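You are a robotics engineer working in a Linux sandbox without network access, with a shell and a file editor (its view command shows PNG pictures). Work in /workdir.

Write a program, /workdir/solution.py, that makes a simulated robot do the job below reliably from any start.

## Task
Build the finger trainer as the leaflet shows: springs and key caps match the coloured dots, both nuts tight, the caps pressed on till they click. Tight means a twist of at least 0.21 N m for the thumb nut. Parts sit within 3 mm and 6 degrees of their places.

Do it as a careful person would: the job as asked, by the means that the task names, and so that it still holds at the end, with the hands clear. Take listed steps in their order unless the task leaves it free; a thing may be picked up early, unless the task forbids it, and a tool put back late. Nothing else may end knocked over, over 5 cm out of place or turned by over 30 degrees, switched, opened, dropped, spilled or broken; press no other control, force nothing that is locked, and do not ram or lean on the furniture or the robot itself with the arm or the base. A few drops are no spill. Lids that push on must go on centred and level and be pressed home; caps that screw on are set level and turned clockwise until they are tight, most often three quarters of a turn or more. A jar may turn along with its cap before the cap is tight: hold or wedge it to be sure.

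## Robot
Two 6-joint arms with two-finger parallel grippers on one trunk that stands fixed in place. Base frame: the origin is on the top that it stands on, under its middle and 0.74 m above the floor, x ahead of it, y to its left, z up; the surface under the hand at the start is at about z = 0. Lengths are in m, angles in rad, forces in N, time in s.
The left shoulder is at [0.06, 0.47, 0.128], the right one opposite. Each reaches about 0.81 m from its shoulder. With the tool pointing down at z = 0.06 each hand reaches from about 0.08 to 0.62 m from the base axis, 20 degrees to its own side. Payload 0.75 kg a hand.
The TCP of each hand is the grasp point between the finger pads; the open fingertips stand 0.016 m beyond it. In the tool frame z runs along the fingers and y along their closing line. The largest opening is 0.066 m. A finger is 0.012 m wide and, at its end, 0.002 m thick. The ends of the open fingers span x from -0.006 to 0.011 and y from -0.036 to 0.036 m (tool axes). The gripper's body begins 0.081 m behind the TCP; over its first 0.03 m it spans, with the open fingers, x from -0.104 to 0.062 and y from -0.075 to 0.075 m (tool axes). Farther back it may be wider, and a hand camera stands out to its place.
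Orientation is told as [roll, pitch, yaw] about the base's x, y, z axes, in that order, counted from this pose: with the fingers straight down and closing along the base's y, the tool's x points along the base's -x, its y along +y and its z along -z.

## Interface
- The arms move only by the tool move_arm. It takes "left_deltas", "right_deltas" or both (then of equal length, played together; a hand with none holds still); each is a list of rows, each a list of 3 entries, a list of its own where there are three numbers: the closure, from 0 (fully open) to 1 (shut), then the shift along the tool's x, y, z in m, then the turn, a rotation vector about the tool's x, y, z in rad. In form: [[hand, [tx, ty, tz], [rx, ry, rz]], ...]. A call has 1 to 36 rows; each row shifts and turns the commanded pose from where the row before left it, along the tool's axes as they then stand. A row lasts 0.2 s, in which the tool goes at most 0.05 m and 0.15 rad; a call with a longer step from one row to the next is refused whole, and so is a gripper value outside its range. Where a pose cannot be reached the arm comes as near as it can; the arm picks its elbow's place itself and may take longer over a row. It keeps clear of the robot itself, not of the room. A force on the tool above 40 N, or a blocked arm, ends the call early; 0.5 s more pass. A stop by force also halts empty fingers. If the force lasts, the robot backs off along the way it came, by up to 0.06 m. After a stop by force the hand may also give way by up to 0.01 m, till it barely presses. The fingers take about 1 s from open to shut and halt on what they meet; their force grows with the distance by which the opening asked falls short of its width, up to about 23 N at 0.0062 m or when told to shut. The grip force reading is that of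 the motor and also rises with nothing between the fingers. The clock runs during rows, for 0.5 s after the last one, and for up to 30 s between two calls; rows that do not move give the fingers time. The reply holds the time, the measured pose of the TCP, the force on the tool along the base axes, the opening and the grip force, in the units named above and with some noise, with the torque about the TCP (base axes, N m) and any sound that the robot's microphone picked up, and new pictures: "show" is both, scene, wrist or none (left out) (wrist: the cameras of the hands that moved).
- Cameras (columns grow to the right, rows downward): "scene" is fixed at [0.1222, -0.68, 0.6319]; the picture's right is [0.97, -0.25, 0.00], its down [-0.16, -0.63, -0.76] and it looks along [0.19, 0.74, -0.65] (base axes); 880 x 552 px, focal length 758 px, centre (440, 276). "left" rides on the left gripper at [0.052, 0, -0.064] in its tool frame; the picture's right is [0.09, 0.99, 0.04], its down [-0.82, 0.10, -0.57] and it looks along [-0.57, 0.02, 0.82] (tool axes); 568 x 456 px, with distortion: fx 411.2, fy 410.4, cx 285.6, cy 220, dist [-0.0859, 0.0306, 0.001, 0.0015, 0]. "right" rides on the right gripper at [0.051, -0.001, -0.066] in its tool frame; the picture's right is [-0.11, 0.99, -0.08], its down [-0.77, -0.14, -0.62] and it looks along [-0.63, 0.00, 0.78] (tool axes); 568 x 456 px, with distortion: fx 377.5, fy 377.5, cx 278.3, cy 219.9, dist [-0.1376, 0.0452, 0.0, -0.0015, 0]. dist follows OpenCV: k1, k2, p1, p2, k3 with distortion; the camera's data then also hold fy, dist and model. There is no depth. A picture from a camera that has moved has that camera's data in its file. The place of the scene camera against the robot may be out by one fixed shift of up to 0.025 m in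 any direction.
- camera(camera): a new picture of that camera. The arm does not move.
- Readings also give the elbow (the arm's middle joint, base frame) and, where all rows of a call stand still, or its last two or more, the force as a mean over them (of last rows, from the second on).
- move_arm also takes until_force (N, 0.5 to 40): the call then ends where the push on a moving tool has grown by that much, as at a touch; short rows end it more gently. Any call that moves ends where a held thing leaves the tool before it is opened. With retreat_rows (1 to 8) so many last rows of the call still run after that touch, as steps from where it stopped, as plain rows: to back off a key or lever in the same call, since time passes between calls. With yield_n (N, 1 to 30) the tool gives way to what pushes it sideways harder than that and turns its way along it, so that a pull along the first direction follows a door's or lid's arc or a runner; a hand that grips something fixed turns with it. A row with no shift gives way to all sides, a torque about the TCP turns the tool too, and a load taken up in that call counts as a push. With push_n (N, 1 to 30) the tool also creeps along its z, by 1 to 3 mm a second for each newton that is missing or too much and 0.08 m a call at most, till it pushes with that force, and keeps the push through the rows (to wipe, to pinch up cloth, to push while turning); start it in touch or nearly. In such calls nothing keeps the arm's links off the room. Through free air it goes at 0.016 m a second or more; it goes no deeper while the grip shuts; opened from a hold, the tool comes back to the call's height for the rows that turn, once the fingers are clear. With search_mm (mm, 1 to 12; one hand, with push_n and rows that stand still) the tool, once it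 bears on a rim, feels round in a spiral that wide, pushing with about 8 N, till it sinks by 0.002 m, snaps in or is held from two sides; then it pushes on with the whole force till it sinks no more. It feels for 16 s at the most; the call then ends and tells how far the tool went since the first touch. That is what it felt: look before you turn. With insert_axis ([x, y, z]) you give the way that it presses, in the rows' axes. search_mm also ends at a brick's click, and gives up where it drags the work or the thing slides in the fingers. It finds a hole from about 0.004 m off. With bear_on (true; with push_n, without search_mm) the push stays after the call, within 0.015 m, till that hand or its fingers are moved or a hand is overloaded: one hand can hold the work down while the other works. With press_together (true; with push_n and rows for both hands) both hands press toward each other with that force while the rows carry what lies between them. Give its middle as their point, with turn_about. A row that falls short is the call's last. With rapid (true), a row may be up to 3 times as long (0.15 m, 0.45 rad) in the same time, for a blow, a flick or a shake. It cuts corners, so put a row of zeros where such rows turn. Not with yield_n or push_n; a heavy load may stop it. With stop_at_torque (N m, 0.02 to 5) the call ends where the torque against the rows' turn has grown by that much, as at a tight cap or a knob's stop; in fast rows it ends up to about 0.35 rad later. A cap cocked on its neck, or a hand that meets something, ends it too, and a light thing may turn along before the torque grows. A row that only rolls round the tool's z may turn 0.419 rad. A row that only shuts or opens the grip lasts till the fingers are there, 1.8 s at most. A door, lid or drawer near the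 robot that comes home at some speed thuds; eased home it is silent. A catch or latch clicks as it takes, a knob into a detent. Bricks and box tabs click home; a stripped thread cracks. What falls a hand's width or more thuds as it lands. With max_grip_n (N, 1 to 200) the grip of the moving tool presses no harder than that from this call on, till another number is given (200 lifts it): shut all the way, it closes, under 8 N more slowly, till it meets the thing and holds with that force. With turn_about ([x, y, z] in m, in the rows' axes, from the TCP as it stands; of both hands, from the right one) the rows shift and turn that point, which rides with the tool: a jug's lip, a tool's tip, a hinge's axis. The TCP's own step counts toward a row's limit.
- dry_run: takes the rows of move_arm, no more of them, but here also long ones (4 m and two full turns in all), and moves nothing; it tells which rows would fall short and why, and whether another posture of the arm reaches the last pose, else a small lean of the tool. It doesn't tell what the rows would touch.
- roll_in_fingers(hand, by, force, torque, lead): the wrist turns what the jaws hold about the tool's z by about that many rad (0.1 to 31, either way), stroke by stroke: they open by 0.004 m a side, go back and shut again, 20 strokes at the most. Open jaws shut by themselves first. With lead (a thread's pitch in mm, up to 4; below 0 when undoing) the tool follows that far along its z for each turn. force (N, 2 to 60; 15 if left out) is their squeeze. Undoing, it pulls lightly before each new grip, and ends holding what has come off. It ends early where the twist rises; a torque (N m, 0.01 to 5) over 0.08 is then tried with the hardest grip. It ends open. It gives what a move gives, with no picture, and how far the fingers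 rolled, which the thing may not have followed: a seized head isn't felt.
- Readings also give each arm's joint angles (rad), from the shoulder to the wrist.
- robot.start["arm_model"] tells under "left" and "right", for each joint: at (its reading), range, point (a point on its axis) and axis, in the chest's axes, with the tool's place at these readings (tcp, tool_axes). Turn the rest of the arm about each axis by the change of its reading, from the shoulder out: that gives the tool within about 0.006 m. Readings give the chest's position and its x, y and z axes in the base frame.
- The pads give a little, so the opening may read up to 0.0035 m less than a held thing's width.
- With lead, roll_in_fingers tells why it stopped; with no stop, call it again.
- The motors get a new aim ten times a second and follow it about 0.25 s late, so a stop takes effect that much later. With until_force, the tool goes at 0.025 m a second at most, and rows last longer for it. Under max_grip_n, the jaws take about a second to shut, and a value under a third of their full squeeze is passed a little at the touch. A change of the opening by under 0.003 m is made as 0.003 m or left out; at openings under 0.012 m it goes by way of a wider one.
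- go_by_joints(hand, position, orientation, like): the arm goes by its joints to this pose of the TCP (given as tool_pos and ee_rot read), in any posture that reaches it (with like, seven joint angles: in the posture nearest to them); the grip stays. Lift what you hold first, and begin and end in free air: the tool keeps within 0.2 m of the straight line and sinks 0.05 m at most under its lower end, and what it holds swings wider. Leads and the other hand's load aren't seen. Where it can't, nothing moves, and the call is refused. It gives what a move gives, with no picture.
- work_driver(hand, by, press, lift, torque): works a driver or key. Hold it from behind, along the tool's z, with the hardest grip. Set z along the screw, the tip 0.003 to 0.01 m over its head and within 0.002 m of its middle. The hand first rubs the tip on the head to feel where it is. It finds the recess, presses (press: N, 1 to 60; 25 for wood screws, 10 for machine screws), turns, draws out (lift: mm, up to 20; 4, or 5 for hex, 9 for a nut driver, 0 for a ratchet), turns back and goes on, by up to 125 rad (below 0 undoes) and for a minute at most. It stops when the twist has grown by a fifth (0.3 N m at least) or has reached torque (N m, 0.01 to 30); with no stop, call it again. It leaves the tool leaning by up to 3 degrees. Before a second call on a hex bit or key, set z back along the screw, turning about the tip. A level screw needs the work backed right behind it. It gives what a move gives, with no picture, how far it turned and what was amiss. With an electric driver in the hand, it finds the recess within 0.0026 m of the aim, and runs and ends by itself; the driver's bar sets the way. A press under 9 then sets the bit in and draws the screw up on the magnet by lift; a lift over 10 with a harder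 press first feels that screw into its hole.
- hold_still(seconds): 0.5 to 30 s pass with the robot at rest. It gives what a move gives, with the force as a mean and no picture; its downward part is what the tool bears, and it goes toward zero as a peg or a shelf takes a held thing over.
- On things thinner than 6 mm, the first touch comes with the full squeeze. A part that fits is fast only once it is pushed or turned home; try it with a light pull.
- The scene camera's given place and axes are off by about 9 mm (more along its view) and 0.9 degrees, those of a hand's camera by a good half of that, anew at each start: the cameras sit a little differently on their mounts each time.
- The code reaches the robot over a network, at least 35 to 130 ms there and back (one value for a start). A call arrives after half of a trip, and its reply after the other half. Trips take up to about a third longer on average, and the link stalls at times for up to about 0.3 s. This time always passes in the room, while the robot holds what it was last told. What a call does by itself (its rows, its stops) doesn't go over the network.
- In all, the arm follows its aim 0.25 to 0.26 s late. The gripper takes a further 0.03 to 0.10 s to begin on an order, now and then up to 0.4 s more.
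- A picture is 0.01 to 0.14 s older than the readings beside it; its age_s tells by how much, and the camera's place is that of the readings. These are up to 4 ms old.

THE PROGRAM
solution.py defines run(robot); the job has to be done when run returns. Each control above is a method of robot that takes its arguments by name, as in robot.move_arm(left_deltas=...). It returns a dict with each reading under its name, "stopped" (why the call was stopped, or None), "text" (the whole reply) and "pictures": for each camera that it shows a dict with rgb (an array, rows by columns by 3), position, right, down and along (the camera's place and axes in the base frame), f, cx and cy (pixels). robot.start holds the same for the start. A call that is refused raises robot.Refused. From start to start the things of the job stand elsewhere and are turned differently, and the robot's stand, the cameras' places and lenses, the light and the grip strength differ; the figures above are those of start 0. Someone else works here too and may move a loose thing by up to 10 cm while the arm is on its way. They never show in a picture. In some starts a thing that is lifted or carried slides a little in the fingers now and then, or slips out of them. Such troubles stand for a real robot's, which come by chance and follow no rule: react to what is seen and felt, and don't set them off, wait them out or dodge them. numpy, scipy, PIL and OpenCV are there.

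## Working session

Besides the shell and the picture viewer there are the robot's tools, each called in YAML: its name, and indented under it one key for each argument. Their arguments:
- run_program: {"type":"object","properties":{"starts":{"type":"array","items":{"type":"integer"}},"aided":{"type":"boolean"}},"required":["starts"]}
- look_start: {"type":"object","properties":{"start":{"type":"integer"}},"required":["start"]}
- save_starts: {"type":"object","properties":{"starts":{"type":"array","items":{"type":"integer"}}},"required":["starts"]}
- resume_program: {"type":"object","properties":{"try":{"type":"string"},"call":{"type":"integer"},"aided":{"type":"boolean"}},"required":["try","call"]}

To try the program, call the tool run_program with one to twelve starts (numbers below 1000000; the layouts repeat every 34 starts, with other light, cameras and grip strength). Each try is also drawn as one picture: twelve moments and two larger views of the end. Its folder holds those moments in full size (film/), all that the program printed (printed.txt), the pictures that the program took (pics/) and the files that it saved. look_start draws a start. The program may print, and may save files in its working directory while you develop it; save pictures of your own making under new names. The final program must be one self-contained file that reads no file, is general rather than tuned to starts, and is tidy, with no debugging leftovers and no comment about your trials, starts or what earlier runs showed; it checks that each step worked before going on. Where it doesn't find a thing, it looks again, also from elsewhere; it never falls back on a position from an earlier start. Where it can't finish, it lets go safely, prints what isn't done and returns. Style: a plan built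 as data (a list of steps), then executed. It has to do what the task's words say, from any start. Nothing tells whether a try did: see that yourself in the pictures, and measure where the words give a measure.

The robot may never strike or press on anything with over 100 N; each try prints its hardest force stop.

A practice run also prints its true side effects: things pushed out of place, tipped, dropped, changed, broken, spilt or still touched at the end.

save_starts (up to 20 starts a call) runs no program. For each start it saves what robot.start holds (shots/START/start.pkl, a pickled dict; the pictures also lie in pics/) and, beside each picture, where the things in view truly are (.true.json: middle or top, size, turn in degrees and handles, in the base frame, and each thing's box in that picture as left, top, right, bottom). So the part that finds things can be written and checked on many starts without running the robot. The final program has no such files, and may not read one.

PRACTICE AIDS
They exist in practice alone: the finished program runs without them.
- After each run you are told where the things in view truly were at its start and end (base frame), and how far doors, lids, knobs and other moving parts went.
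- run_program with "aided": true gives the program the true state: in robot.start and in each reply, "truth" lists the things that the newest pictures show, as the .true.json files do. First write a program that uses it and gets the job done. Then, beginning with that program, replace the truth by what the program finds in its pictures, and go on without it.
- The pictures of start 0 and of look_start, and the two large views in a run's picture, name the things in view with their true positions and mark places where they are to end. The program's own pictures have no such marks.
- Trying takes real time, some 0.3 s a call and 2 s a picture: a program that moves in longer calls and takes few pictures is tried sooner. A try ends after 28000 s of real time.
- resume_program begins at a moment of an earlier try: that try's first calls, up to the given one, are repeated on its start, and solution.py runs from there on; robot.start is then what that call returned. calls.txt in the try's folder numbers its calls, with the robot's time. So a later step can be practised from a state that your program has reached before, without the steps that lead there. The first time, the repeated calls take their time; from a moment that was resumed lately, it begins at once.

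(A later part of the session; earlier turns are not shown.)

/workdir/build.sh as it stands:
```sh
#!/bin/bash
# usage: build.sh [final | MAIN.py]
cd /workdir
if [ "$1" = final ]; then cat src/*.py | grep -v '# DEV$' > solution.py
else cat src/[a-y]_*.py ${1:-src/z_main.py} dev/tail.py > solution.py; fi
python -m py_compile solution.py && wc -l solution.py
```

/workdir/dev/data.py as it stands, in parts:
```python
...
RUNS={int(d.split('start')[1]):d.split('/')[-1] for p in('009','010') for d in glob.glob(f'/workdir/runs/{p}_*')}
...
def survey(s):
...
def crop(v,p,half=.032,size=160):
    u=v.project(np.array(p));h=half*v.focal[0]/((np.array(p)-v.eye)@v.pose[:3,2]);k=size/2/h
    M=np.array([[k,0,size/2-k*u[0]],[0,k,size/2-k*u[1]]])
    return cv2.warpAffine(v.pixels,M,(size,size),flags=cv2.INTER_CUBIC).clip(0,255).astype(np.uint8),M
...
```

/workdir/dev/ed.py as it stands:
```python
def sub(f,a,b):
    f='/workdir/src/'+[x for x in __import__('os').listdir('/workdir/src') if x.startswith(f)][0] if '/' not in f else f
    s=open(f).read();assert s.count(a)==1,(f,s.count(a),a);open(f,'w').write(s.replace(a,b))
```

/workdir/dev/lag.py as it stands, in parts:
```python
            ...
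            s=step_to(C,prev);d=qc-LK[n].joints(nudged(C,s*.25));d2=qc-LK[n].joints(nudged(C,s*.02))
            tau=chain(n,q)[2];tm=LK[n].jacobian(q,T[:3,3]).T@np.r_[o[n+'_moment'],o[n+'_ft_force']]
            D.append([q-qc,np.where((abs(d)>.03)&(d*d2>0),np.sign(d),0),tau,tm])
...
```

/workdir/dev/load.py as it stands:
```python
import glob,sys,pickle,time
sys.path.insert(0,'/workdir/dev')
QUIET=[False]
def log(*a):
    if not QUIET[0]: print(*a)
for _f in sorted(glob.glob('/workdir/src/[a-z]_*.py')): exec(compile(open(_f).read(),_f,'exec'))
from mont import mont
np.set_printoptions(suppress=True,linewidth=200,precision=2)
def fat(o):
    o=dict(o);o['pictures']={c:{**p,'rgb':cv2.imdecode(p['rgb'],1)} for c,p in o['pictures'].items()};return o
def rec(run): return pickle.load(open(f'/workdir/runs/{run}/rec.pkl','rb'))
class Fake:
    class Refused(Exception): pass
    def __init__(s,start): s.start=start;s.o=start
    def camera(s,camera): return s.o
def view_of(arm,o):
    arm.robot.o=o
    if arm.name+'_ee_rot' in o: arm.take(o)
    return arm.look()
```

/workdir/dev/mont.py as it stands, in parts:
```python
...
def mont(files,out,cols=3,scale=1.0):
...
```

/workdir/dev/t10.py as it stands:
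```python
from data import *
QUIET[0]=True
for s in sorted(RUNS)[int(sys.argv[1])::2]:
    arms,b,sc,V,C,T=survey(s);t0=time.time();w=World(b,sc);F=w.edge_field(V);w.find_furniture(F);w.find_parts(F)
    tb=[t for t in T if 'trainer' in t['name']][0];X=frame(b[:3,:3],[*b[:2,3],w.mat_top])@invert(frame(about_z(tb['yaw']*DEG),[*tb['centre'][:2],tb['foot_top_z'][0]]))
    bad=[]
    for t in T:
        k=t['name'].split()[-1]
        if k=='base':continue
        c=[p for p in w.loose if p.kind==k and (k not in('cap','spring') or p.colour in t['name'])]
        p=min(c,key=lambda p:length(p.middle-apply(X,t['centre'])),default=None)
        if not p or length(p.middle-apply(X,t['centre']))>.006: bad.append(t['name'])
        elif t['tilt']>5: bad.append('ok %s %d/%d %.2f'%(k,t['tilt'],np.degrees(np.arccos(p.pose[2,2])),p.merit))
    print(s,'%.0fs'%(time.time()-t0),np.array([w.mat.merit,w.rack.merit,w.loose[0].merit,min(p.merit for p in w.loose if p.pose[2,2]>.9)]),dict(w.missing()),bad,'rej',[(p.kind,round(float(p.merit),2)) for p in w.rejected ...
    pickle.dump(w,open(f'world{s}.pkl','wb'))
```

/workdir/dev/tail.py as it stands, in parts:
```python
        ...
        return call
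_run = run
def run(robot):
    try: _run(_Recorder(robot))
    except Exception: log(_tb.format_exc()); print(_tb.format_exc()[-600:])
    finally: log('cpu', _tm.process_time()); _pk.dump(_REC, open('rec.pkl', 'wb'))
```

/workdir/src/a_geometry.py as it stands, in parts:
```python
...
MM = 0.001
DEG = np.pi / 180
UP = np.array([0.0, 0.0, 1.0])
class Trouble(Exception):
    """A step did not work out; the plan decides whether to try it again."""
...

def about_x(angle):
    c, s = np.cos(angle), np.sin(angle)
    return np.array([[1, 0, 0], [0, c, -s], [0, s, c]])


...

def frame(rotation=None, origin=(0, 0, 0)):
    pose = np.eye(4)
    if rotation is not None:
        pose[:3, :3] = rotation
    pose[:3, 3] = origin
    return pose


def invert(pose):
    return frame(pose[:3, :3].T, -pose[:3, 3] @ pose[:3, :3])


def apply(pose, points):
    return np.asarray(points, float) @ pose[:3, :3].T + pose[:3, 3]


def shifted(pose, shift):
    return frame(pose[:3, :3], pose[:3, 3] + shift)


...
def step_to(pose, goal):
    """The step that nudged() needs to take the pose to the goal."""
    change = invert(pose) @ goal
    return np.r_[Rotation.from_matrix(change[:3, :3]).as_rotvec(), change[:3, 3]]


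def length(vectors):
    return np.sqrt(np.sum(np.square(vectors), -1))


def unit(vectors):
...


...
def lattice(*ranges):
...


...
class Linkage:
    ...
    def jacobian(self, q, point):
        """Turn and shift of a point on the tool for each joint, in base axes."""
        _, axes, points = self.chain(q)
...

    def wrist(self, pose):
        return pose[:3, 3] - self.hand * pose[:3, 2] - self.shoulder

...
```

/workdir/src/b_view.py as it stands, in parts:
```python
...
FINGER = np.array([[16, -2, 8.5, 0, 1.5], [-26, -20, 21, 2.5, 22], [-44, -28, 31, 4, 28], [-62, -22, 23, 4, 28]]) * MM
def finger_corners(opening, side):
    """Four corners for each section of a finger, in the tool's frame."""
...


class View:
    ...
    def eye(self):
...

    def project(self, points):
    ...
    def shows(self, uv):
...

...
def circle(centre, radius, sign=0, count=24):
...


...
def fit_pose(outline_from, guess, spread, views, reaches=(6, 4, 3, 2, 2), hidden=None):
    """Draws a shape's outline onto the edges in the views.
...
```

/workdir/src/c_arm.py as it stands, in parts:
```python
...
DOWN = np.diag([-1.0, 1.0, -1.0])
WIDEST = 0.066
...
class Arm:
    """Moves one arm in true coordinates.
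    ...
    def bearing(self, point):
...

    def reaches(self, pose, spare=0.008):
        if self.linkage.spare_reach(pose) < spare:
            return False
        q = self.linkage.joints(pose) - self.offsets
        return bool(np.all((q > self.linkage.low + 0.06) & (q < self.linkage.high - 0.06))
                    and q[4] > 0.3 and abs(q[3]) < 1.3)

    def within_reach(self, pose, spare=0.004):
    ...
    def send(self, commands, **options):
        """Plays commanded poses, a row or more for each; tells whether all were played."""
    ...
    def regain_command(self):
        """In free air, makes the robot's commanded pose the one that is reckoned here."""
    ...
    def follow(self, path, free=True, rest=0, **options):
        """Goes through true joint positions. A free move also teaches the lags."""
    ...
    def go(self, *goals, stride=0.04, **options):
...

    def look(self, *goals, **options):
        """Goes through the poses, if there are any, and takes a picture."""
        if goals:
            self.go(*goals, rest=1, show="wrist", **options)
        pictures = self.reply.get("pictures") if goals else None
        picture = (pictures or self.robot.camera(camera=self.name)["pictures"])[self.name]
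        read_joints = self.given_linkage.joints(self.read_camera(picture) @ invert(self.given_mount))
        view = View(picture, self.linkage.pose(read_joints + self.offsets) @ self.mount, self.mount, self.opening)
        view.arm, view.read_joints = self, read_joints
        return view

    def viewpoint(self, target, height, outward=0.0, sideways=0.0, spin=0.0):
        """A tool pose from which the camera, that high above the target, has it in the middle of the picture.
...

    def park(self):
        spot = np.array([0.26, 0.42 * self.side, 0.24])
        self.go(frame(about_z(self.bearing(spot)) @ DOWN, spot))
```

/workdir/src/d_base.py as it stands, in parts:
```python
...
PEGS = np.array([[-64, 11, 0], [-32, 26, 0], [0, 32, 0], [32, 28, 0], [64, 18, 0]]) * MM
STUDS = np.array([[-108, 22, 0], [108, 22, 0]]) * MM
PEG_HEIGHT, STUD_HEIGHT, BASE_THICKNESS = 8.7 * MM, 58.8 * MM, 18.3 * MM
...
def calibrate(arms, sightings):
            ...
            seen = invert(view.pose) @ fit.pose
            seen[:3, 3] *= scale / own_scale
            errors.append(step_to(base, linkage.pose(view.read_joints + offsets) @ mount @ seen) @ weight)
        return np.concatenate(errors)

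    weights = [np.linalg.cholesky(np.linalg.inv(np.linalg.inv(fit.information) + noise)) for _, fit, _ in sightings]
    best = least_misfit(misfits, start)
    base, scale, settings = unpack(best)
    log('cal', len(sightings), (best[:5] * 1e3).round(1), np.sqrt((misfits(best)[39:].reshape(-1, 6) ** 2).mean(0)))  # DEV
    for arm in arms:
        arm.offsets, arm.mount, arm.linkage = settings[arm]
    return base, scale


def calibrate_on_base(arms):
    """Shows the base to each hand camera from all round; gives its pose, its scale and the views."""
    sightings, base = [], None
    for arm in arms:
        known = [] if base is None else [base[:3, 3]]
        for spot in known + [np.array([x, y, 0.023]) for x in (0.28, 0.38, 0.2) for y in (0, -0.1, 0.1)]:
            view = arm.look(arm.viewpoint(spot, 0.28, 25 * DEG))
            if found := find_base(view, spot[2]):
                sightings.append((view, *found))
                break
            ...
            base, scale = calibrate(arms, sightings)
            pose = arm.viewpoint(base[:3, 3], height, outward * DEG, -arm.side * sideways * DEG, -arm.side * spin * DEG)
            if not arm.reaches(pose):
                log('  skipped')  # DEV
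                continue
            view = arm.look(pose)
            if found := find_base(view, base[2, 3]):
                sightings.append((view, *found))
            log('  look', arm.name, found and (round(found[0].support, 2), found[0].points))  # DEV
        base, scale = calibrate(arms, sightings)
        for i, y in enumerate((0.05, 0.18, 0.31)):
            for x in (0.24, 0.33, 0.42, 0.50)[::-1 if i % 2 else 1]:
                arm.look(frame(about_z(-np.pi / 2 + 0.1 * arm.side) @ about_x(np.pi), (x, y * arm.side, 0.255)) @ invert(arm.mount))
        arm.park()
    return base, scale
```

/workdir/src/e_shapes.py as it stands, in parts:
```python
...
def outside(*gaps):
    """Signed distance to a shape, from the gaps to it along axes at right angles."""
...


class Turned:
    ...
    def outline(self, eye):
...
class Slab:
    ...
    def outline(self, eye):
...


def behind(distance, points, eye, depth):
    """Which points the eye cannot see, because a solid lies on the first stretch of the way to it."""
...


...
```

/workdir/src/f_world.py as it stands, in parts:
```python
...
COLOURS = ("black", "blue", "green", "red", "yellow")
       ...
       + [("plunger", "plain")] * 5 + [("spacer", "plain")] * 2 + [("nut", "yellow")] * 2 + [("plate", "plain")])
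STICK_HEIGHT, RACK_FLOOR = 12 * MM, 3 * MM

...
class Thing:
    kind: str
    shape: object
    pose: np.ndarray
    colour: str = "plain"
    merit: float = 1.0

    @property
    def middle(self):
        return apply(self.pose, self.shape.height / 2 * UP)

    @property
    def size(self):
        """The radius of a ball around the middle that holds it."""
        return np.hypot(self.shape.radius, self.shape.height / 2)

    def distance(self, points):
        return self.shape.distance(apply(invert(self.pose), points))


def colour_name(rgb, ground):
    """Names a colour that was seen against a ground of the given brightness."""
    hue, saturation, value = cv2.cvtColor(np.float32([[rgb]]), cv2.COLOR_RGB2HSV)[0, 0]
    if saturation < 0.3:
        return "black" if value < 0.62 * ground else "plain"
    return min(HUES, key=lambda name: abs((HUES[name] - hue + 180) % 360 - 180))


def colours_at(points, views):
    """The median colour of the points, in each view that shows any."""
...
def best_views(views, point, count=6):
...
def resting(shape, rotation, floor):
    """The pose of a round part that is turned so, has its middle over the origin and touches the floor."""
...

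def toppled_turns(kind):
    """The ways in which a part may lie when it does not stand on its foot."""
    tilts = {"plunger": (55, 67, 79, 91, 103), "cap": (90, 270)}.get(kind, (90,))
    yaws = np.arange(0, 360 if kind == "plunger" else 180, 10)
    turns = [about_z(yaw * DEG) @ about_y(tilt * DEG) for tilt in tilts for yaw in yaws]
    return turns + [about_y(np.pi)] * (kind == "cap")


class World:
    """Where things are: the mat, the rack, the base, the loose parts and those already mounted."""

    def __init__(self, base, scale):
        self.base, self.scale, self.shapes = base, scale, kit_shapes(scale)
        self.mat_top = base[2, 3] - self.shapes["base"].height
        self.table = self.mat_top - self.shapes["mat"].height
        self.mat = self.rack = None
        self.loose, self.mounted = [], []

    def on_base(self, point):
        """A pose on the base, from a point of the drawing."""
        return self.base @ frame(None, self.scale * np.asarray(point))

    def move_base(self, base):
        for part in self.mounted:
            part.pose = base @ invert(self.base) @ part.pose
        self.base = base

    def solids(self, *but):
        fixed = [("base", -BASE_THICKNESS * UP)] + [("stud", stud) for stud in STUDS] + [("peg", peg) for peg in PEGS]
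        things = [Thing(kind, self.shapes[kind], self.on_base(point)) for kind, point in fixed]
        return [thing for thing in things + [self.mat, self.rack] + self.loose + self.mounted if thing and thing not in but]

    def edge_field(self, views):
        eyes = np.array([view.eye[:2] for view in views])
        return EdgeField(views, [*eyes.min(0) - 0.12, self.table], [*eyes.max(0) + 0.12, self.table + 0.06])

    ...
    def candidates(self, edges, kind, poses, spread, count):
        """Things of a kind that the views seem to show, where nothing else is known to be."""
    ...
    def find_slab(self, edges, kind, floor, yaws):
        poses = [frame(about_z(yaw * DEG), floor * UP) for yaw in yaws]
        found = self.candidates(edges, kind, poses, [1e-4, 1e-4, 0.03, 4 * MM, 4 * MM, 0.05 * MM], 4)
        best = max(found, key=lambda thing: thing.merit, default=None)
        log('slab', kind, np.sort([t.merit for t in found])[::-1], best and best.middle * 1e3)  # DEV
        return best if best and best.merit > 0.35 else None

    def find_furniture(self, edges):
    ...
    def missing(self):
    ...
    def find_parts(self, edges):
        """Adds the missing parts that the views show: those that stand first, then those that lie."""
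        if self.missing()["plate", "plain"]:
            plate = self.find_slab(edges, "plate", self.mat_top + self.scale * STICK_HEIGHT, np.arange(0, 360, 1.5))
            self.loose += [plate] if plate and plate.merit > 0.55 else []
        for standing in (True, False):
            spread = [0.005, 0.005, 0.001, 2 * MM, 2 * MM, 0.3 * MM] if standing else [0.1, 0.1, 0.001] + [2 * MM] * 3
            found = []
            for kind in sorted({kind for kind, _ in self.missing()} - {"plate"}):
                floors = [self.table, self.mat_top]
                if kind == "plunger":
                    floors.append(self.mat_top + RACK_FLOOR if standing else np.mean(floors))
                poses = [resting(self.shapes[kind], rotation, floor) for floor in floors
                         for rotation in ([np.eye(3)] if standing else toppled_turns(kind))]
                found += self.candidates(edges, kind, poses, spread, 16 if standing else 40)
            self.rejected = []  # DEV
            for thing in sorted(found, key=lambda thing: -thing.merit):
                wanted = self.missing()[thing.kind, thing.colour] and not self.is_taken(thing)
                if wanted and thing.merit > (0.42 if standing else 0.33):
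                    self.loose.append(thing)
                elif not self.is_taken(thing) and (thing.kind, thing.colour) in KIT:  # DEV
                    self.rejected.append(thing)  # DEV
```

View /workdir/view/a.png

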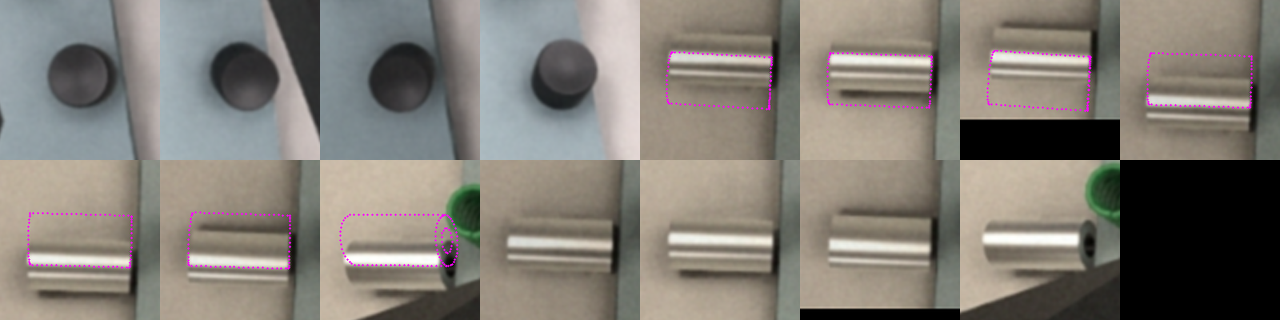

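```bash
cd /workdir/dev && python - <<'E'
from ed import sub
sub('f','value < 0.62 * ground','value < 0.72 * ground')
sub('f','best.merit > 0.35 else','best.merit > 0.25 else')
s=open('../src/a_geometry.py').read()
i=s.index('def about_x');j=s.index('def frame(')
s=s[:i]+'''def about(axis, angles):
    """Rotations about a coordinate axis, for one angle or many."""
    i, j = (axis + 1) % 3, (axis + 2) % 3
    rotation = np.zeros(np.shape(angles) + (3, 3))
    rotation[..., axis, axis] = 1
    rotation[..., i, i] = rotation[..., j, j] = np.cos(angles)
    rotation[..., j, i] = np.sin(angles)
    rotation[..., i, j] = -rotation[..., j, i]
    return rotation


about_x, about_y, about_z = (functools.partial(about, axis) for axis in range(3))


'''+s[j:]
i=s.index('    def wrist(self')
s=s[:i]+'''    def wrist(self, poses):
        return poses[..., :3, 3] - self.hand * poses[..., :3, 2] - self.shoulder

    def spare_reach(self, poses):
        return self.upper + self.fore - length(self.wrist(poses))

    def joints(self, poses):
        x, y, z = np.moveaxis(self.wrist(poses) @ self.tilt, -1, 0)
        cosine = (x * x + y * y + z * z - self.upper ** 2 - self.fore ** 2) / (2 * self.upper * self.fore)
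        swing, bend = np.arctan2(y, x), np.arccos(np.clip(cosine, -1, 1))
        lift = (np.arctan2(np.hypot(x, y), z)
                - np.arctan2(self.fore * np.sin(bend), self.upper + self.fore * np.cos(bend)))
        rest = about_y(-lift - bend) @ about_z(-swing) @ self.tilt.T @ poses[..., :3, :3]
        return np.stack([swing, lift - self.crook, bend + self.crook, np.arctan2(rest[..., 1, 2], rest[..., 0, 2]),
                         np.arccos(np.clip(rest[..., 2, 2], -1, 1)), np.arctan2(rest[..., 2, 1], -rest[..., 2, 0])], -1)


'''
open('../src/a_geometry.py','w').write(s)
sub('c','''    def reaches(self, pose, spare=0.008):
        if self.linkage.spare_reach(pose) < spare:
            return False
        q = self.linkage.joints(pose) - self.offsets
        return bool(np.all((q > self.linkage.low + 0.06) & (q < self.linkage.high - 0.06))
                    and q[4] > 0.3 and abs(q[3]) < 1.3)
''','''    def reaches(self, poses, spare=0.008):
        q = self.linkage.joints(poses) - self.offsets
        return (np.all((q > self.linkage.low + 0.06) & (q < self.linkage.high - 0.06), -1)
                & (q[..., 4] > 0.3) & (np.abs(q[..., 3]) < 1.9) & (self.linkage.spare_reach(poses) > spare))
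''')
sub('c','''    def look(self,''','''    def settle(self, goal, points=((0, 0, 0.015),), tolerance=0.4 * MM, rounds=6):
        """Corrects the pose till the points, given in the tool's frame, are where the goal has them; gives the miss."""
        weights = np.array([1, 1, 0.4])
        for remaining in range(rounds, -1, -1):
            here = apply(self.pose, points)
            misses = (apply(goal, points) - here) * weights
            log('    settle', (misses / weights * 1e3).ravel(), np.degrees(step_to(self.pose, goal)[:3]))  # DEV
            if length(misses).max() < tolerance or not remaining:
                return length(misses).max()
            slopes = [self.linkage.jacobian(self.joints, point) for point in here]
            twist = self.pose[:3, :3] @ step_to(self.pose, goal)[:3]
            step = np.linalg.lstsq(np.concatenate([slope[3:] * weights[:, None] for slope in slopes]
                                                  + [0.02 * slopes[0][:3], np.diag(RELUCTANCE)]),
                                   np.r_[misses.ravel(), 0.02 * twist, np.zeros(6)], rcond=None)[0]
            self.follow([self.joints + step * (np.abs(step) > 4e-4)])

    def set_opening(self, opening, **options):
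        self.closure = np.clip(1 - opening / WIDEST, 0, 1)
        self.send([self.command], **options)

    def look(self,''')
sub('c','''* 1e-3
''','''* 1e-3
RELUCTANCE = np.array([0.02, 0.02, 0.03, 0.08, 0.02, 0.02])
''')
E
cat > ../src/g_grasps.py <<'E'
# ------------------------------------------------------------------ grasps

PAD = np.array([3.3, 0, 9.5]) * MM
GRIP_HEIGHT = {"spring": 22, "plunger": 25, "spacer": 27, "nut": 9.5, "cap": 9, "plate": 2.5}
REVERSIBLE = ("spring", "spacer", "nut")
HOVER = 0.045
RELAY_COST, MOST_COST = 2.5, 40.0

# The gripper's rail, camera, housing and wrist, as boxes in the tool's frame.
HAND_BOXES = np.array([[(-23, -78, -100), (23, 78, -74)], [(38, -14, -100), (63, 14, -72)],
                       [(-104, -24, -135), (-23, 24, -92)], [(-40, -35, -235), (40, 35, -100)]]) * MM


@dataclass
class Move:
    """One arm takes a part with a grasp (the tool's pose in the part's frame) and sets it down at a pose."""
    arm: Arm
    grasp: np.ndarray
    opening: float
    target: np.ndarray
    cost: float


def grip_width(thing):
    if isinstance(thing.shape, Slab):
        return 2 * thing.shape.half[1]
    return 2 * max(thing.shape.walls, key=lambda wall: wall[1] - wall[0])[2]


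@functools.lru_cache(None)
def hand_points(opening):
    points = []
    for side in (-1, 1):
        corners = finger_corners(opening, side)
        for first, last, count in zip(corners, corners[1:], (9, 3, 2)):
            for section in np.linspace(first, last, count, endpoint=False):
                for a, b in zip(section, np.roll(section, 1, 0)):
                    points += list(np.linspace(a, b, int(length(b - a) / (9 * MM)) + 1, endpoint=False))
    for low, high in HAND_BOXES:
        grid = lattice(*(np.linspace(a, b, int((b - a) / (16 * MM)) + 2) for a, b in zip(low, high)))
        points += list(grid[np.any((grid == low) | (grid == high), -1)])
    return np.array(points)


def crowding(world, poses, opening, part):
    """For each tool pose, a cost that grows as the hand comes near anything but the part."""
    local = hand_points(round(opening, 4))
    points = poses[:, None, :3, 3] + np.einsum("nij,pj->npi", poses[:, :3, :3], local)
    margins = np.minimum(0.1 * (FINGER[0, 0] - local[:, 2]), 10 * MM)
    gaps = [np.min(points[..., 2] - margins, 1) - world.table + 3 * MM]
    rows, columns = np.nonzero(points[..., 2] < world.table + 0.135)
    points, margins = points[rows, columns], margins[columns]

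    def least(chosen, values):
        result = np.ones(len(poses))
        np.minimum.at(result, rows[chosen], values)
        return result

    for thing in world.solids(part):
        flat = isinstance(thing.shape, Slab)
        near = np.nonzero(points[:, 2] < thing.middle[2] + (thing.shape.height if flat else thing.size) + 0.025)[0]
        near = near[length(points[near] - thing.middle) < thing.size + 0.025]
        gaps.append(least(near, thing.distance(points[near]) - margins[near]) + (3 * MM if flat else -3 * MM))
    gaps = np.array(gaps)
    cost = np.sum(np.exp(-gaps / (3 * MM)), 0) + 10 * np.clip(1 - gaps[0] / (3 * MM), 0, None)

    # What stands around the mat is not modelled, so the hand would rather not reach out there low down.
    beyond = np.minimum(world.mat.distance(np.c_[points[:, :2], np.full(len(points), world.mat_top)]) - 12 * MM,
                        length(points[:, :2] - poses[rows, :2, 3]) - 20 * MM)
    intrusion = np.minimum(beyond, world.table + 0.125 - points[:, 2])
    return cost + 2 * np.tanh(np.maximum(-least(slice(None), -intrusion), 0) / 0.03)


def pose_costs(world, arm, poses, opening, part):
    """What it costs to work at each tool pose, coming down on it from above."""
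    raised = frame(None, HOVER * UP) @ poses
    costs = np.full(poses.shape[:-2], np.inf)
    able = arm.reaches(poses) & arm.reaches(raised, 0.004) & (poses[..., 2, 2] < -0.15)
    if able.any():
        q = arm.linkage.joints(poses[able])
        costs[able] = (crowding(world, poses[able], opening, part) + 0.02 * q[:, 5] ** 2 + 0.1 * q[:, 3] ** 2
                       + np.exp(-arm.linkage.spare_reach(poses[able]) / 0.012) + np.arccos(-poses[able][:, 2, 2] * 0.9999) ** 2)
    return costs


def spins(part):
    """The turns about its axis that leave a part as it is."""
    angles = np.arange(0, 360, 10) if isinstance(part.shape, Turned) else [0]
    return np.array([frame(about_z(angle * DEG)) for angle in angles])


def grasps_of(world, part, toppled):
    """Grasps that pitch the hand about its closing line; a spin of the part gives the others."""
    pitches = np.r_[-170:-80:15, -80:81:5, 95:171:15] if toppled else np.arange(-40, 41, 10)
    grasps = [frame(about_y(pitch * DEG) @ DOWN, GRIP_HEIGHT[part.kind] * world.scale * MM * UP)
              @ frame(None, -PAD - (abs(pitch) > 35) * 2.5 * MM * UP) for pitch in pitches]
    if part.kind == "plate":
        grasps += [frame(about_z(np.pi)) @ grasp for grasp in grasps]
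    return np.array(grasps)


def end_for_end(part):
    return part.pose @ frame(about_y(np.pi), part.shape.height * UP)


def relay_poses(world, part, toppled):
    """Poses on free spots between the arms, at which a part can change hands or be gripped anew."""
    spots = lattice(np.arange(0.12, 0.5, 0.005), np.arange(-0.25, 0.25, 0.005), [world.mat_top]).reshape(-1, 3)
    inside = -outside(*(np.abs(apply(invert(world.mat.pose), spots)[:, :2]) - world.mat.shape.half).T)
    room = np.min([thing.distance(spots + 8 * MM * UP) for thing in world.solids(part, world.mat)], 0)
    merit = np.minimum(np.minimum(room, np.abs(inside) + 12 * MM), 0.04) - 0.08 * np.abs(spots[:, 1])
    rotations = [np.eye(3)]
    if toppled:
        tilt = (103 if part.kind == "plunger" else 90) * DEG
        rotations += [about_z(yaw * DEG) @ about_y(tilt) for yaw in range(0, 360, 60)]
    poses = []
    for _ in range(2):
        best = merit.argmax()
        floor = world.mat_top if inside[best] > 0 else world.table
        poses += [shifted(resting(part.shape, rotation, floor), spots[best] * (1, 1, 0)) for rotation in rotations]
        merit[length(spots - spots[best]) < 0.12] = -1
    return poses


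def next_move(world, arms, part, seat):
    """The first of the moves that bring a part to its seat at the least cost."""
    toppled = part.pose[2, 2] < 0.9
    grasps, turns = grasps_of(world, part, toppled), spins(part)
    width = grip_width(part)

    def costs_at(pose, room):
        tools = pose @ turns[None] @ grasps[:, None]
        return np.array([pose_costs(world, arm, tools, width + room, part) for arm in arms])

    starts = [part.pose] + [end_for_end(part)] * int(toppled and part.kind in REVERSIBLE)
    ways = list(itertools.product(starts, (12 * MM, 6 * MM)))
    picks = np.array([costs_at(pose, room) + 0.6 * (room < 10 * MM) for pose, room in ways])
    targets, drops = [seat], [costs_at(seat, 7 * MM).min(2)]
    if part.kind == "nut":
        drops[0][:, grasps[:, 2, 2] > -0.999] = np.inf
    if np.min(picks.min((0, 3)) + drops[0]) > picks.min() + RELAY_COST:
        relays = relay_poses(world, part, toppled)
        there = np.array([costs_at(pose, 12 * MM).min(2) for pose in relays])
        onward = np.min(there + drops[0], (1, 2))
        onward = np.minimum(onward, np.min(np.min(there[:, None] + there, (2, 3)) + RELAY_COST + onward, 1))
        targets += relays
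        drops += list(there + RELAY_COST + onward[:, None, None])
    totals = picks[:, None] + np.array(drops)[..., None]
    way, target, arm, grasp, spin = np.unravel_index(totals.argmin(), totals.shape)
    pose, room = ways[way]
    return Move(arms[arm], invert(part.pose) @ pose @ turns[spin] @ grasps[grasp], width + room, targets[target], totals.min())


E
cat > t12.py <<'E'
from data import *
QUIET[0]=True
for s in sorted(RUNS)[int(sys.argv[1])::2]:
    arms,b,sc,V,C,T=survey(s);w=pickle.load(open(f'world{s}.pkl','rb'));out=[];t0=time.time()
    steps=[('spring',c,p) for c,p in zip(COLOURS,PEGS)]+[('plunger','plain',p+.0208*UP) for p in PEGS]+[('spacer','plain',p) for p in STUDS]+[('plate','plain',np.array([0,.022,.035]))]+[('nut','yellow',p+.05*UP) for p in STUDS]+[('cap',c,p+.0558*UP) for c,p in zip(COLOURS,PEGS)]
    for k,c,p in steps:
        seat=w.on_base(p);P=[x for x in w.loose if (x.kind,x.colour)==(k,c)]
        if not P: continue
        part=min(P,key=lambda x:length(x.middle-seat[:3,3]));m=next_move(w,arms,part,seat);ph=np.degrees(np.arccos(-m.grasp[2,2]*.99999))
        if m.cost>2.5 or m.target is not seat: out.append('%s%s %s %d %.1f%s'%(k[:3],'L'*int(part.pose[2,2]<.9),m.arm.name[0],ph+.5,m.cost,'' if m.target is seat else ' R%d'%np.degrees(np.arccos(m.target[2,2]))))
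        w.loose.remove(part);part.pose=seat;w.mounted.append(part)
    print(s,'%.0fs'%(time.time()-t0),out,flush=True)
E
./par t12.py
```

```text
0 27s ['sprL l 50 5.3', 'capL r 60 5.4']
1 27s ['sprL l 45 6.2', 'capL r 140 13.4 R90']
4 8s ['pluL r 65 3.3']
3 26s ['pluL l 70 6.3', 'nut r 0 3.5 R0', 'capL r 140 9.4 R90']
6 23s ['pluL l 60 4.7', 'capL r 140 10.2 R90']
5 19s ['sprL l 55 4.5']
8 15s ['pluL r 70 4.7']
7 16s ['pluL r 65 3.3']
11 25s ['sprL l 125 13.0', 'sprL l 125 4.9', 'nut r 0 3.3 R0', 'capL r 45 3.4']
9 15s ['pluL l 125 7.4 R103', 'nut r 0 3.3 R0']
16 23s ['pluL l 70 6.9', 'pluL r 65 4.2', 'nut r 0 3.5 R0']
14 24s ['pluL r 65 4.2', 'nut r 0 3.3 R0', 'capL r 140 13.3 R90']
20 16s ['pluL r 65 4.0', 'pluL l 50 3.9']
19 19s ['spaL l 125 4.3']
```

```bash
cd /workdir/dev && cat > t11.py <<'E'
from data import *
I=[]
for s in (0,1,3,6,11,14):
    arms,b,sc,V,C,T=survey(s);w=pickle.load(open(f'world{s}.pkl','rb'))
    for p in w.loose:
        if p.kind=='cap' and p.pose[2,2]<.9:
            print(s,p.colour,p.middle*1e3,p.pose[:3,2],round(p.merit,2))
            W=sorted(best_views(V,p.middle,8),key=lambda v:unit(v.eye-p.middle)@p.pose[:3,2]);I+=[crop(v,p.middle,.045,200)[0] for v in (W[0],W[-1])]
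mont(I,'/workdir/view/a.png',6,.9)
E
python t11.py
```

```text
0 blue [ 306.58 -336.19   10.98] [ 0.21  0.97 -0.09] 0.68
1 red [ 270.03 -348.82    0.69] [-0.1   0.15 -0.98] 0.44
3 blue [ 257.54 -157.21   16.51] [ 0.04  0.06 -1.  ] 0.63
6 black [ 419.85 -150.4     8.66] [-0.02  0.04 -1.  ] 0.65
11 red [ 513.18 -176.63    2.29] [-0.97 -0.24 -0.07] 0.59
14 red [ 247.32 -278.31    3.66] [-0.05  0.1  -0.99] 0.34
```

View /workdir/view/a.png

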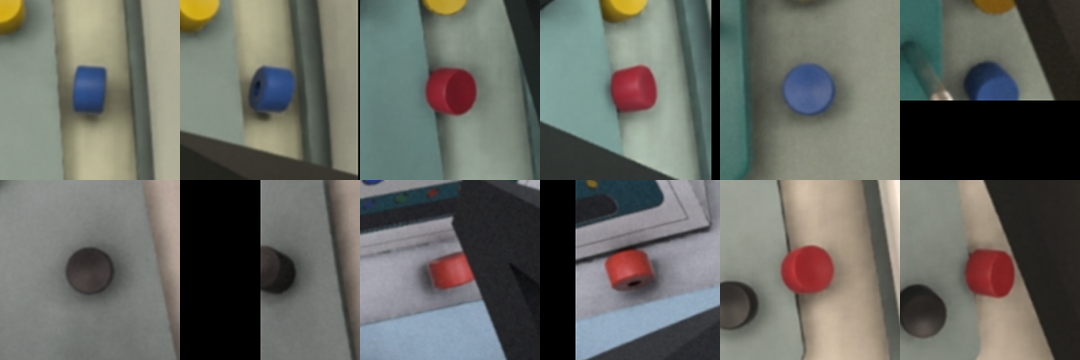

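```bash
cd /workdir/dev && python - <<'E'
from ed import sub
s=open('../src/f_world.py').read()
i=s.index('def toppled_turns');j=s.index('class World')
s=s[:i]+'''def toppled_turns(kind):
    """The ways in which a part may lie, or lean on something, when it does not stand level."""
    turns = [(tilt, yaw) for tilt in (55, 67, 79, 91, 103) for yaw in range(0, 360, 10)]
    if kind != "plunger":
        turns = [(90, yaw) for yaw in range(0, 180, 10)]
        turns += [(tilt, yaw) for tilt in (22, 45, 68) for yaw in range(0, 360, 15)]
    return [about_z(yaw * DEG) @ about_y(tilt * DEG) for tilt, yaw in turns]


def end_for_end(part):
    return part.pose @ frame(about_y(np.pi), part.shape.height * UP)


def top_shade(shape, pose, views):
    """How bright the middle of a part's top is against the rest of that end: low for a hole, None if unseen."""
    top = shape.height * UP
    shades = [np.sum(colours_at(apply(pose, circle(top, 0.15 * shape.radius)[:, :3]), [view]))
              / (np.sum(colours_at(apply(pose, circle(top, 0.55 * shape.radius)[:, :3]), [view])) + 1)
              for view in views if unit(apply(invert(pose), view.eye) - top)[2] > 0.3]
    return np.median(shades) if shades else None


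def turn_cap_right(cap, views):
    """A cap's outline is much the same either way up; its hole tells which end is the foot."""
    top, foot = (top_shade(cap.shape, pose, views) or 0.62 for pose in (cap.pose, end_for_end(cap)))
    cap.shade = top, foot  # DEV
    if top < foot:
        cap.pose = end_for_end(cap)


'''+s[j:]
open('../src/f_world.py','w').write(s)
sub('f','''                poses = [resting(self.shapes[kind], rotation, floor) for floor in floors
                         for rotation in ([np.eye(3)] if standing else toppled_turns(kind))]
                found += self.candidates(edges, kind, poses, spread, 16 if standing else 40)
''','''                for floor in floors:
                    poses = [resting(self.shapes[kind], rotation, floor)
                             for rotation in ([np.eye(3)] if standing else toppled_turns(kind))]
                    found += self.candidates(edges, kind, poses, spread, 14)
''')
sub('f','[0.1, 0.1, 0.001] + [2 * MM] * 3','[0.1, 0.1, 0.001, 2 * MM, 2 * MM, 2 * MM]')
sub('f','''                    self.loose.append(thing)
''','''                    self.loose.append(thing)
                    if thing.kind == "cap":
                        turn_cap_right(thing, best_views(edges.views, thing.middle))
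''')
sub('f','(0.42 if standing else 0.33)','(LEAST_MERIT[thing.kind] if standing else 0.33)')
sub('f','STICK_HEIGHT, RACK_FLOOR =','LEAST_MERIT = {"spring": 0.45, "plunger": 0.42, "spacer": 0.42, "nut": 0.5, "cap": 0.58}\nSTICK_HEIGHT, RACK_FLOOR =')
sub('g','''def end_for_end(part):
    return part.pose @ frame(about_y(np.pi), part.shape.height * UP)


''','')
sub('g','''    """One arm takes a part with a grasp (the tool's pose in the part's frame) and sets it down at a pose."""
    arm: Arm
''','''    """One arm takes a part from its start to a target, with a grasp: the tool's pose in the part's frame."""
    arm: Arm
    start: np.ndarray
''')
sub('g','Move(arms[arm], invert(part.pose) @ pose @ turns[spin] @ grasps[grasp],','Move(arms[arm], pose @ turns[spin], grasps[grasp],')
sub('f','''    def edge_field(''','''    def hidden(self, *but):
        """A test for points that lie behind known things."""
        def test(points, eye):
            middle, reach = points.mean(0), np.ptp(points, axis=0).max() + 0.09
            near = [thing for thing in self.solids(self.mat, *but) if thing.distance(middle) < reach]
            return behind(lambda way: np.min([np.ones(way.shape[:-1])] + [thing.distance(way) for thing in near], 0),
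                          points, eye, 0.09)
        return test

    def edge_field(''')
sub('d','''        for i, y in enumerate((0.05, 0.18, 0.31)):
            for x in (0.24, 0.33, 0.42, 0.50)[::-1 if i % 2 else 1]:
                arm.look(frame(about_z(-np.pi / 2 + 0.1 * arm.side) @ about_x(np.pi), (x, y * arm.side, 0.255)) @ invert(arm.mount))
''','')
sub('d','gives its pose, its scale and the views.','gives its pose and scale.')
sub('d',"""            log('  look', arm.name, found and (round(found[0].support, 2), found[0].points))  # DEV
""","")
sub('d',"    log('cal', len(sightings)","    if len(sightings) > 15: log('cal', len(sightings)")
sub('/workdir/dev/t10.py',"'rej',","[(p.kind,p.colour,int(np.degrees(np.arccos(p.pose[2,2]))),round(float(p.merit),2),np.array(getattr(p,'shade',0))) for p in w.loose if p.kind in('cap','nut') and (p.pose[2,2]<.99 or p.merit<(.7 if p.kind=='cap' else .55) or getattr(p,'shade',[1])[0]<.9)],'rej',")
E
./par t10.py
cat > ../src/h_skills.py <<'E'
# ------------------------------------------------------------------ skills

SURVEY = [(x, y) for row, y in enumerate((0.31, 0.18, 0.05)) for x in (0.24, 0.33, 0.42, 0.50)[::(-1) ** row]]
SURVEY_HEIGHT, TRAVEL_HEIGHT = 0.26, 0.165


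class Builder:
    """The robot, what it knows of the table, and what it can do there."""

    def __init__(self, robot):
        self.arms = [Arm(robot, name) for name in ("left", "right")]
        self.world = self.busy = None

    def use(self, arm):
        """Only one arm is over the work at a time."""
        if self.busy not in (None, arm):
            self.travel(self.busy, self.busy.home)
        self.busy = arm

    def route(self, arm, goal):
        height = self.world.table + TRAVEL_HEIGHT
        if not arm.command_known:
            arm.go(shifted(arm.pose, max(height - arm.pose[2, 3], 0) * UP))
            arm.regain_command()
        return [shifted(pose, (height - pose[2, 3]) * UP) for pose in (arm.pose, goal) if pose[2, 3] < height - 5 * MM] + [goal]

    def travel(self, arm, goal):
        if not arm.go(*self.route(arm, goal)):
            raise Trouble(f"the {arm.name} arm was stopped on its way")

    def look_from(self, arm, pose):
        self.use(arm)
        return arm.look(*self.route(arm, pose))

    def look_down(self, arm, x, y):
        camera = frame(about_z(0.1 * arm.side - np.pi / 2) @ about_x(np.pi), (x, y, self.world.table + SURVEY_HEIGHT))
        arm.closure = 0
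        return self.look_from(arm, camera @ invert(arm.mount))

    def calibrate(self):
        for arm in self.arms:
            arm.regain_command()
        self.arms[1].go(self.arms[1].home)
        self.world = World(*calibrate_on_base(self.arms))

    def survey(self):
        views = [self.look_down(arm, x, y * arm.side) for arm in self.arms[::-1] for x, y in SURVEY]
        edges = self.world.edge_field(views)
        if not self.world.mat:
            self.world.find_furniture(edges)
        self.world.find_parts(edges)
        log('missing', dict(self.world.missing()))  # DEV

    def pick(self, part, move):
        arm, world = move.arm, self.world
        part.pose = move.start
        arm.closure = 1 - move.opening / WIDEST
        view = self.look_from(arm, shifted(part.pose @ move.grasp, 0.02 * UP) @ frame(None, -0.03 * UP))
        fit = fit_pose(part.shape.outline, part.pose, [0.002] * 3 + [1.5 * MM, 1.5 * MM, 0.1 * MM] if part.pose[2, 2] > 0.99 else [0.02] * 3 + [1 * MM] * 3, [view], (8, 6, 4, 3, 3), world.hidden(part))
        log('  hover', step_to(part.pose, fit.pose) * 1e3, round(fit.support, 2), fit.points)  # DEV
        show(view, part.shape, fit.pose)  # DEV
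        if fit.support < 0.35:
            raise Trouble(f"the {part.kind} is not where it was")
        part.pose = fit.pose
        tool = part.pose @ move.grasp
        arm.go(shifted(tool, 0.018 * UP), stride=0.015)
        arm.settle(shifted(tool, 0.018 * UP), tolerance=1.2 * MM)
        arm.go(tool, stride=0.008)
        arm.settle(tool, tolerance=0.6 * MM)
        arm.set_opening(0)
        log('  gripped', arm.opening, round(grip_width(part), 4), arm.reply[arm.name + '_grasp_force'], step_to(tool, arm.pose) * 1e3)  # DEV
        if abs(arm.opening + 1.5 * MM - grip_width(part)) > 3.5 * MM:
            raise Trouble(f"the fingers missed the {part.kind}")
        held = invert(move.grasp)
        held[[0, 2], 3] = (invert(arm.pose) @ part.pose)[[0, 2], 3]
        self.in_hand(arm, part, held, arm.look())
        arm.go(shifted(arm.pose, 0.02 * UP), stride=0.01)
        return held

    def in_hand(self, arm, part, held, view):
        tool = view.pose @ invert(arm.mount)
        fit = fit_pose(part.shape.outline, tool @ held, [0.01, 0.05, 0.01, 1 * MM, 1 * MM, 0.5 * MM], [view], (8, 6, 4, 3, 3))
        log('  in hand', step_to(tool @ held, fit.pose) * 1e3, round(fit.support, 2), fit.points)  # DEV
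        show(view, part.shape, fit.pose)  # DEV
        part.pose = fit.pose
        return invert(tool) @ fit.pose

    def place(self, arm, part, held, target, entry):
        world, opening = self.world, grip_width(part) + 7 * MM
        targets = target @ spins(part)
        target = targets[pose_costs(world, arm, targets @ invert(held), opening, part).argmin()]
        view = self.look_from(arm, shifted(target @ invert(held), (entry + 0.04) * UP))
        held = self.in_hand(arm, part, held, view)
        fit = fit_pose(functools.partial(base_outline, world.scale), world.base, [0.002] * 3 + [0.5 * MM] * 3, [view], (4, 3, 2), world.hidden())
        log('  base', (apply(fit.pose @ invert(world.base), target[:3, 3]) - target[:3, 3]) * 1e3, round(fit.support, 2), fit.points)  # DEV
        target = fit.pose @ invert(world.base) @ target
        tool, foot = target @ invert(held), [held[:3, 3]]
        if part.kind == "plate":
            foot = apply(held, part.shape.holes[-2:] * (1, 1, 0))
        for height in (entry + 10 * MM, entry + 2 * MM):
            arm.go(shifted(tool, height * UP), stride=0.012)
        arm.settle(shifted(tool, (entry + 2 * MM) * UP), foot)
        for height in (max(entry - 5 * MM, 0), 1 * MM, -1 * MM, -3 * MM):
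            arm.go(shifted(tool, height * UP), stride=0.005, free=False)
            log('  down', round(height * 1e3, 1), ((arm.pose @ held)[:3, 3] - target[:3, 3]) * 1e3, arm.reply[arm.name + '_ft_force'])  # DEV
            if (arm.pose @ held)[2, 3] - target[2, 3] > height + 3 * MM:
                break
        return target

    def let_go(self, arm, part, target):
        arm.set_opening(grip_width(part) + 7 * MM)
        arm.go(shifted(arm.pose, 0.025 * UP), stride=0.012)
        part.pose = target
        view = arm.look(shifted(arm.pose, 0.02 * UP) @ frame(None, -0.03 * UP))
        fit = fit_pose(part.shape.outline, part.pose, [0.02] * 3 + [1 * MM] * 3, [view], (6, 4, 3, 3), self.world.hidden(part))
        log('  placed', step_to(part.pose, fit.pose) * 1e3, round(fit.support, 2), fit.points)  # DEV
        show(view, part.shape, fit.pose)  # DEV

    def fetch(self, kind, colour, seat):
        world = self.world
        part = min((part for part in world.loose if (part.kind, part.colour) == (kind, colour)), key=lambda part: length(part.middle - seat[:3, 3]))
        while True:
            move = next_move(world, self.arms, part, seat)
            log('MOVE', kind, colour, move.arm.name, part.middle * 1e3, 'pitch', round(np.degrees(np.arctan2(-move.grasp[0, 2], -move.grasp[2, 2]))), 'cost', round(move.cost, 1), '' if move.target is seat else move.target[:3, 3])  # DEV
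            held = self.pick(part, move)
            if move.target is seat:
                return move.arm, part, held
            self.let_go(move.arm, part, self.place(move.arm, part, held, move.target, 0))

    def mount(self, kind, colour, point, entry):
        seat = self.world.on_base(point)
        arm, part, held = self.fetch(kind, colour, seat)
        self.let_go(arm, part, self.place(arm, part, held, seat, entry * self.world.scale))
        self.world.loose.remove(part)
        self.world.mounted.append(part)


E
python - <<'E'
from ed import sub
sub('c','''    def park(self):
        spot = np.array([0.26, 0.42 * self.side, 0.24])
        self.go(frame(about_z(self.bearing(spot)) @ DOWN, spot))
''','''    @property
    def home(self):
        spot = np.array([0.26, 0.42 * self.side, 0.24])
        return frame(about_z(self.bearing(spot)) @ DOWN, spot)
''')
sub('d','arm.park()','arm.go(arm.home)')
sub('/workdir/dev/tail.py','_run = run','''_IMS = []
def show(v, shape, pose, size=200):
    p = apply(pose, shape.height / 2 * UP); u = v.project(p); k = size / 2 / (max(.026, shape.radius * .5) * v.focal[0] / length(p - v.eye))
    M = np.array([[k, 0, size / 2 - k * u[0]], [0, k, size / 2 - k * u[1]]]); im = cv2.warpAffine(v.pixels, M, (size, size), flags=cv2.INTER_CUBIC).clip(0, 255).astype(np.uint8)
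    uv = v.project(apply(pose, shape.outline(apply(invert(pose), v.eye))[:, :3]))
    for u in uv[v.shows(uv)] @ M[:, :2].T + M[:, 2]: cv2.circle(im, tuple(np.round(u).astype(int).tolist()), 0, (255, 0, 255), 1)
    cv2.putText(im, str(len(_REC) - 1), (2, 14), 0, .45, (255, 0, 0)); _IMS.append(im)
def checkpoint(b):
    import cloudless
_run = run''')
sub('/workdir/dev/tail.py','''def checkpoint(b):
    import cloudless
''','''def _flat(x):
    if isinstance(x, (list, tuple)): return type(x)(_flat(y) for y in x)
    if isinstance(x, Thing): return ('T', x.kind, x.pose, x.colour)
    return x
def checkpoint(b):
    w = b.world
    _pk.dump(dict(arms=[{k: (vars(v) if k == 'linkage' else v) for k, v in vars(a).items() if k not in ('robot', 'reply', 'given_linkage')} for a in b.arms], busy=b.busy and b.busy.name,
                  world={k: _flat(v) for k, v in vars(w).items() if k not in ('shapes', 'rejected')}), open('ck%d.pkl' % (len(_REC) - 1), 'wb'))
def restore(robot, d):
    for a in d['arms']: robot.start.setdefault('pictures', {}).setdefault(a['name'], dict(right=[1, 0, 0], down=[0, 1, 0], along=[0, 0, 1], position=[0, 0, 0]))
    robot.start.setdefault('arm_model', d.get('arm_model'))
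    b = Builder(robot); w = b.world = World(d['world']['base'], d['world']['scale'])
    def un(x): return Thing(x[1], w.shapes[x[1]], x[2], x[3]) if isinstance(x, tuple) and len(x) == 4 and isinstance(x[0], str) and x[0] == 'T' else [un(y) for y in x] if isinstance(x, list) else x
    vars(w).update({k: un(v) for k, v in d['world'].items()})
    for a, x in zip(b.arms, d['arms']):
        l = copy.copy(a.linkage); vars(l).update(x['linkage']); vars(a).update(x); a.linkage = l
        if a.name == d['busy']: b.busy = a
    return b
''')
sub('/workdir/dev/tail.py',"_pk.dump(_REC, open('rec.pkl', 'wb'))","_pk.dump(_REC, open('rec.pkl', 'wb')); _pk.dump(_IMS, open('ims.pkl', 'wb'))")
E
cat > ../src/z_main.py <<'E'
def run(robot):
    b = Builder(robot)
    b.calibrate()
    b.survey()
    checkpoint(b)
    steps = ([("spring", c, p, PEG_HEIGHT) for c, p in zip(COLOURS, PEGS)] + [("plunger", "plain", p + 0.0208 * UP, 0.0092) for p in PEGS]
             + [("spacer", "plain", p, STUD_HEIGHT) for p in STUDS] + [("plate", "plain", np.array([0, 0.022, 0.035]), 0.0288)])
    for step in steps:
        try:
            b.mount(*step)
        except Trouble as e:
            log('TROUBLE', e)
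        checkpoint(b)
    for arm in b.arms:
        arm.closure = 0
        b.look_from(arm, arm.viewpoint(b.world.base[:3, 3], 0.24, 0.6))
E
cd ..; ./build.sh
```

```text
0 26s [0.55 0.73 0.95 0.56] {} ['ok spring 90/89 0.54', 'ok cap 84/97 0.66'] [('cap', 'blue', 97, 0.66, array([0.62, 0.69]))] rej [('spring', 0.38), ('spring', 0.32)]
1 26s [0.49 0.53 0.92 0.56] {} ['ok spring 90/85 0.50'] [('cap', 'red', 32, 0.82, array([0.99, 0.62])), ('cap', 'yellow', 41, 0.4, array([1.  , 0.62]))] rej [('cap', 0.35), ('cap', 0.27)]
3 32s [0.47 0.71 0.83 0.55] {} ['ok plunger 80/79 0.55'] [] rej [('plunger', 0.33), ('plunger', 0.27)]
4 31s [0.49 0.84 0.94 0.65] {} ['ok plunger 56/56 0.58'] [] rej [('plunger', 0.27), ('plunger', 0.23)]
5 20s [0.54 0.77 0.92 0.49] {} ['ok spring 90/89 0.45'] [('cap', 'blue', 0, 0.69, array([0.99, 0.62]))] rej [('spring', 0.31), ('spring', 0.29)]
6 29s [0.57 0.66 0.95 0.65] {} ['ok plunger 54/53 0.58'] [] rej [('plunger', 0.3), ('plunger', 0.27)]
7 31s [0.51 0.85 0.94 0.59] {} ['ok plunger 73/72 0.72'] [] rej [('plunger', 0.32), ('plunger', 0.32)]
8 31s [0.43 0.74 0.95 0.56] {} ['ok plunger 74/73 0.51'] [('cap', 'blue', 0, 0.65, array([1.03, 0.62])), ('cap', 'black', 0, 0.63, array([1.07, 0.62]))] rej [('plunger', 0.25), ('plunger', 0.24)]
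9 31s [0.38 0.83 0.92 0.53] {} ['ok plunger 98/97 0.50'] [('cap', 'yellow', 0, 0.65, array([1.01, 0.62]))] rej [('plunger', 0.25), ('plunger', 0.25)]
11 26s [0.42 0.57 0.95 0.59] {} ['ok spring 90/96 0.48', 'ok spring 90/66 0.42'] [('cap', 'yellow', 0, 0.66, array([1.03, 0.62])), ('cap', 'red', 77, 0.46, array([0.62, 0.62]))] rej [('spring', 0.35), ('cap', 0.3)]
14 34s [0.59 0.66 0.95 0.61] {} ['ok plunger 65/63 0.56'] [('cap', 'red', 37, 0.8, array([1.01, 0.62]))] rej [('plunger', 0.3), ('plunger', 0.28)]
16 31s [0.51 0.74 0.89 0.52] {} ['ok plunger 77/78 0.49', 'ok plunger 63/63 0.53'] [] rej [('plunger', 0.35), ('plunger', 0.33)]
19 20s [0.53 0.76 0.94 0.64] {} ['ok spacer 90/90 0.54'] [] rej [('spacer', 0.31), ('spacer', 0.31)]
20 30s [0.55 0.71 0.92 0.68] {} ['ok plunger 54/53 0.49', 'ok plunger 64/63 0.60'] [('cap', 'green', 0, 0.7, array([1.  , 0.62]))] rej [('plunger', 0.27), ('plunger', 0.26)]
1319 solution.py
```

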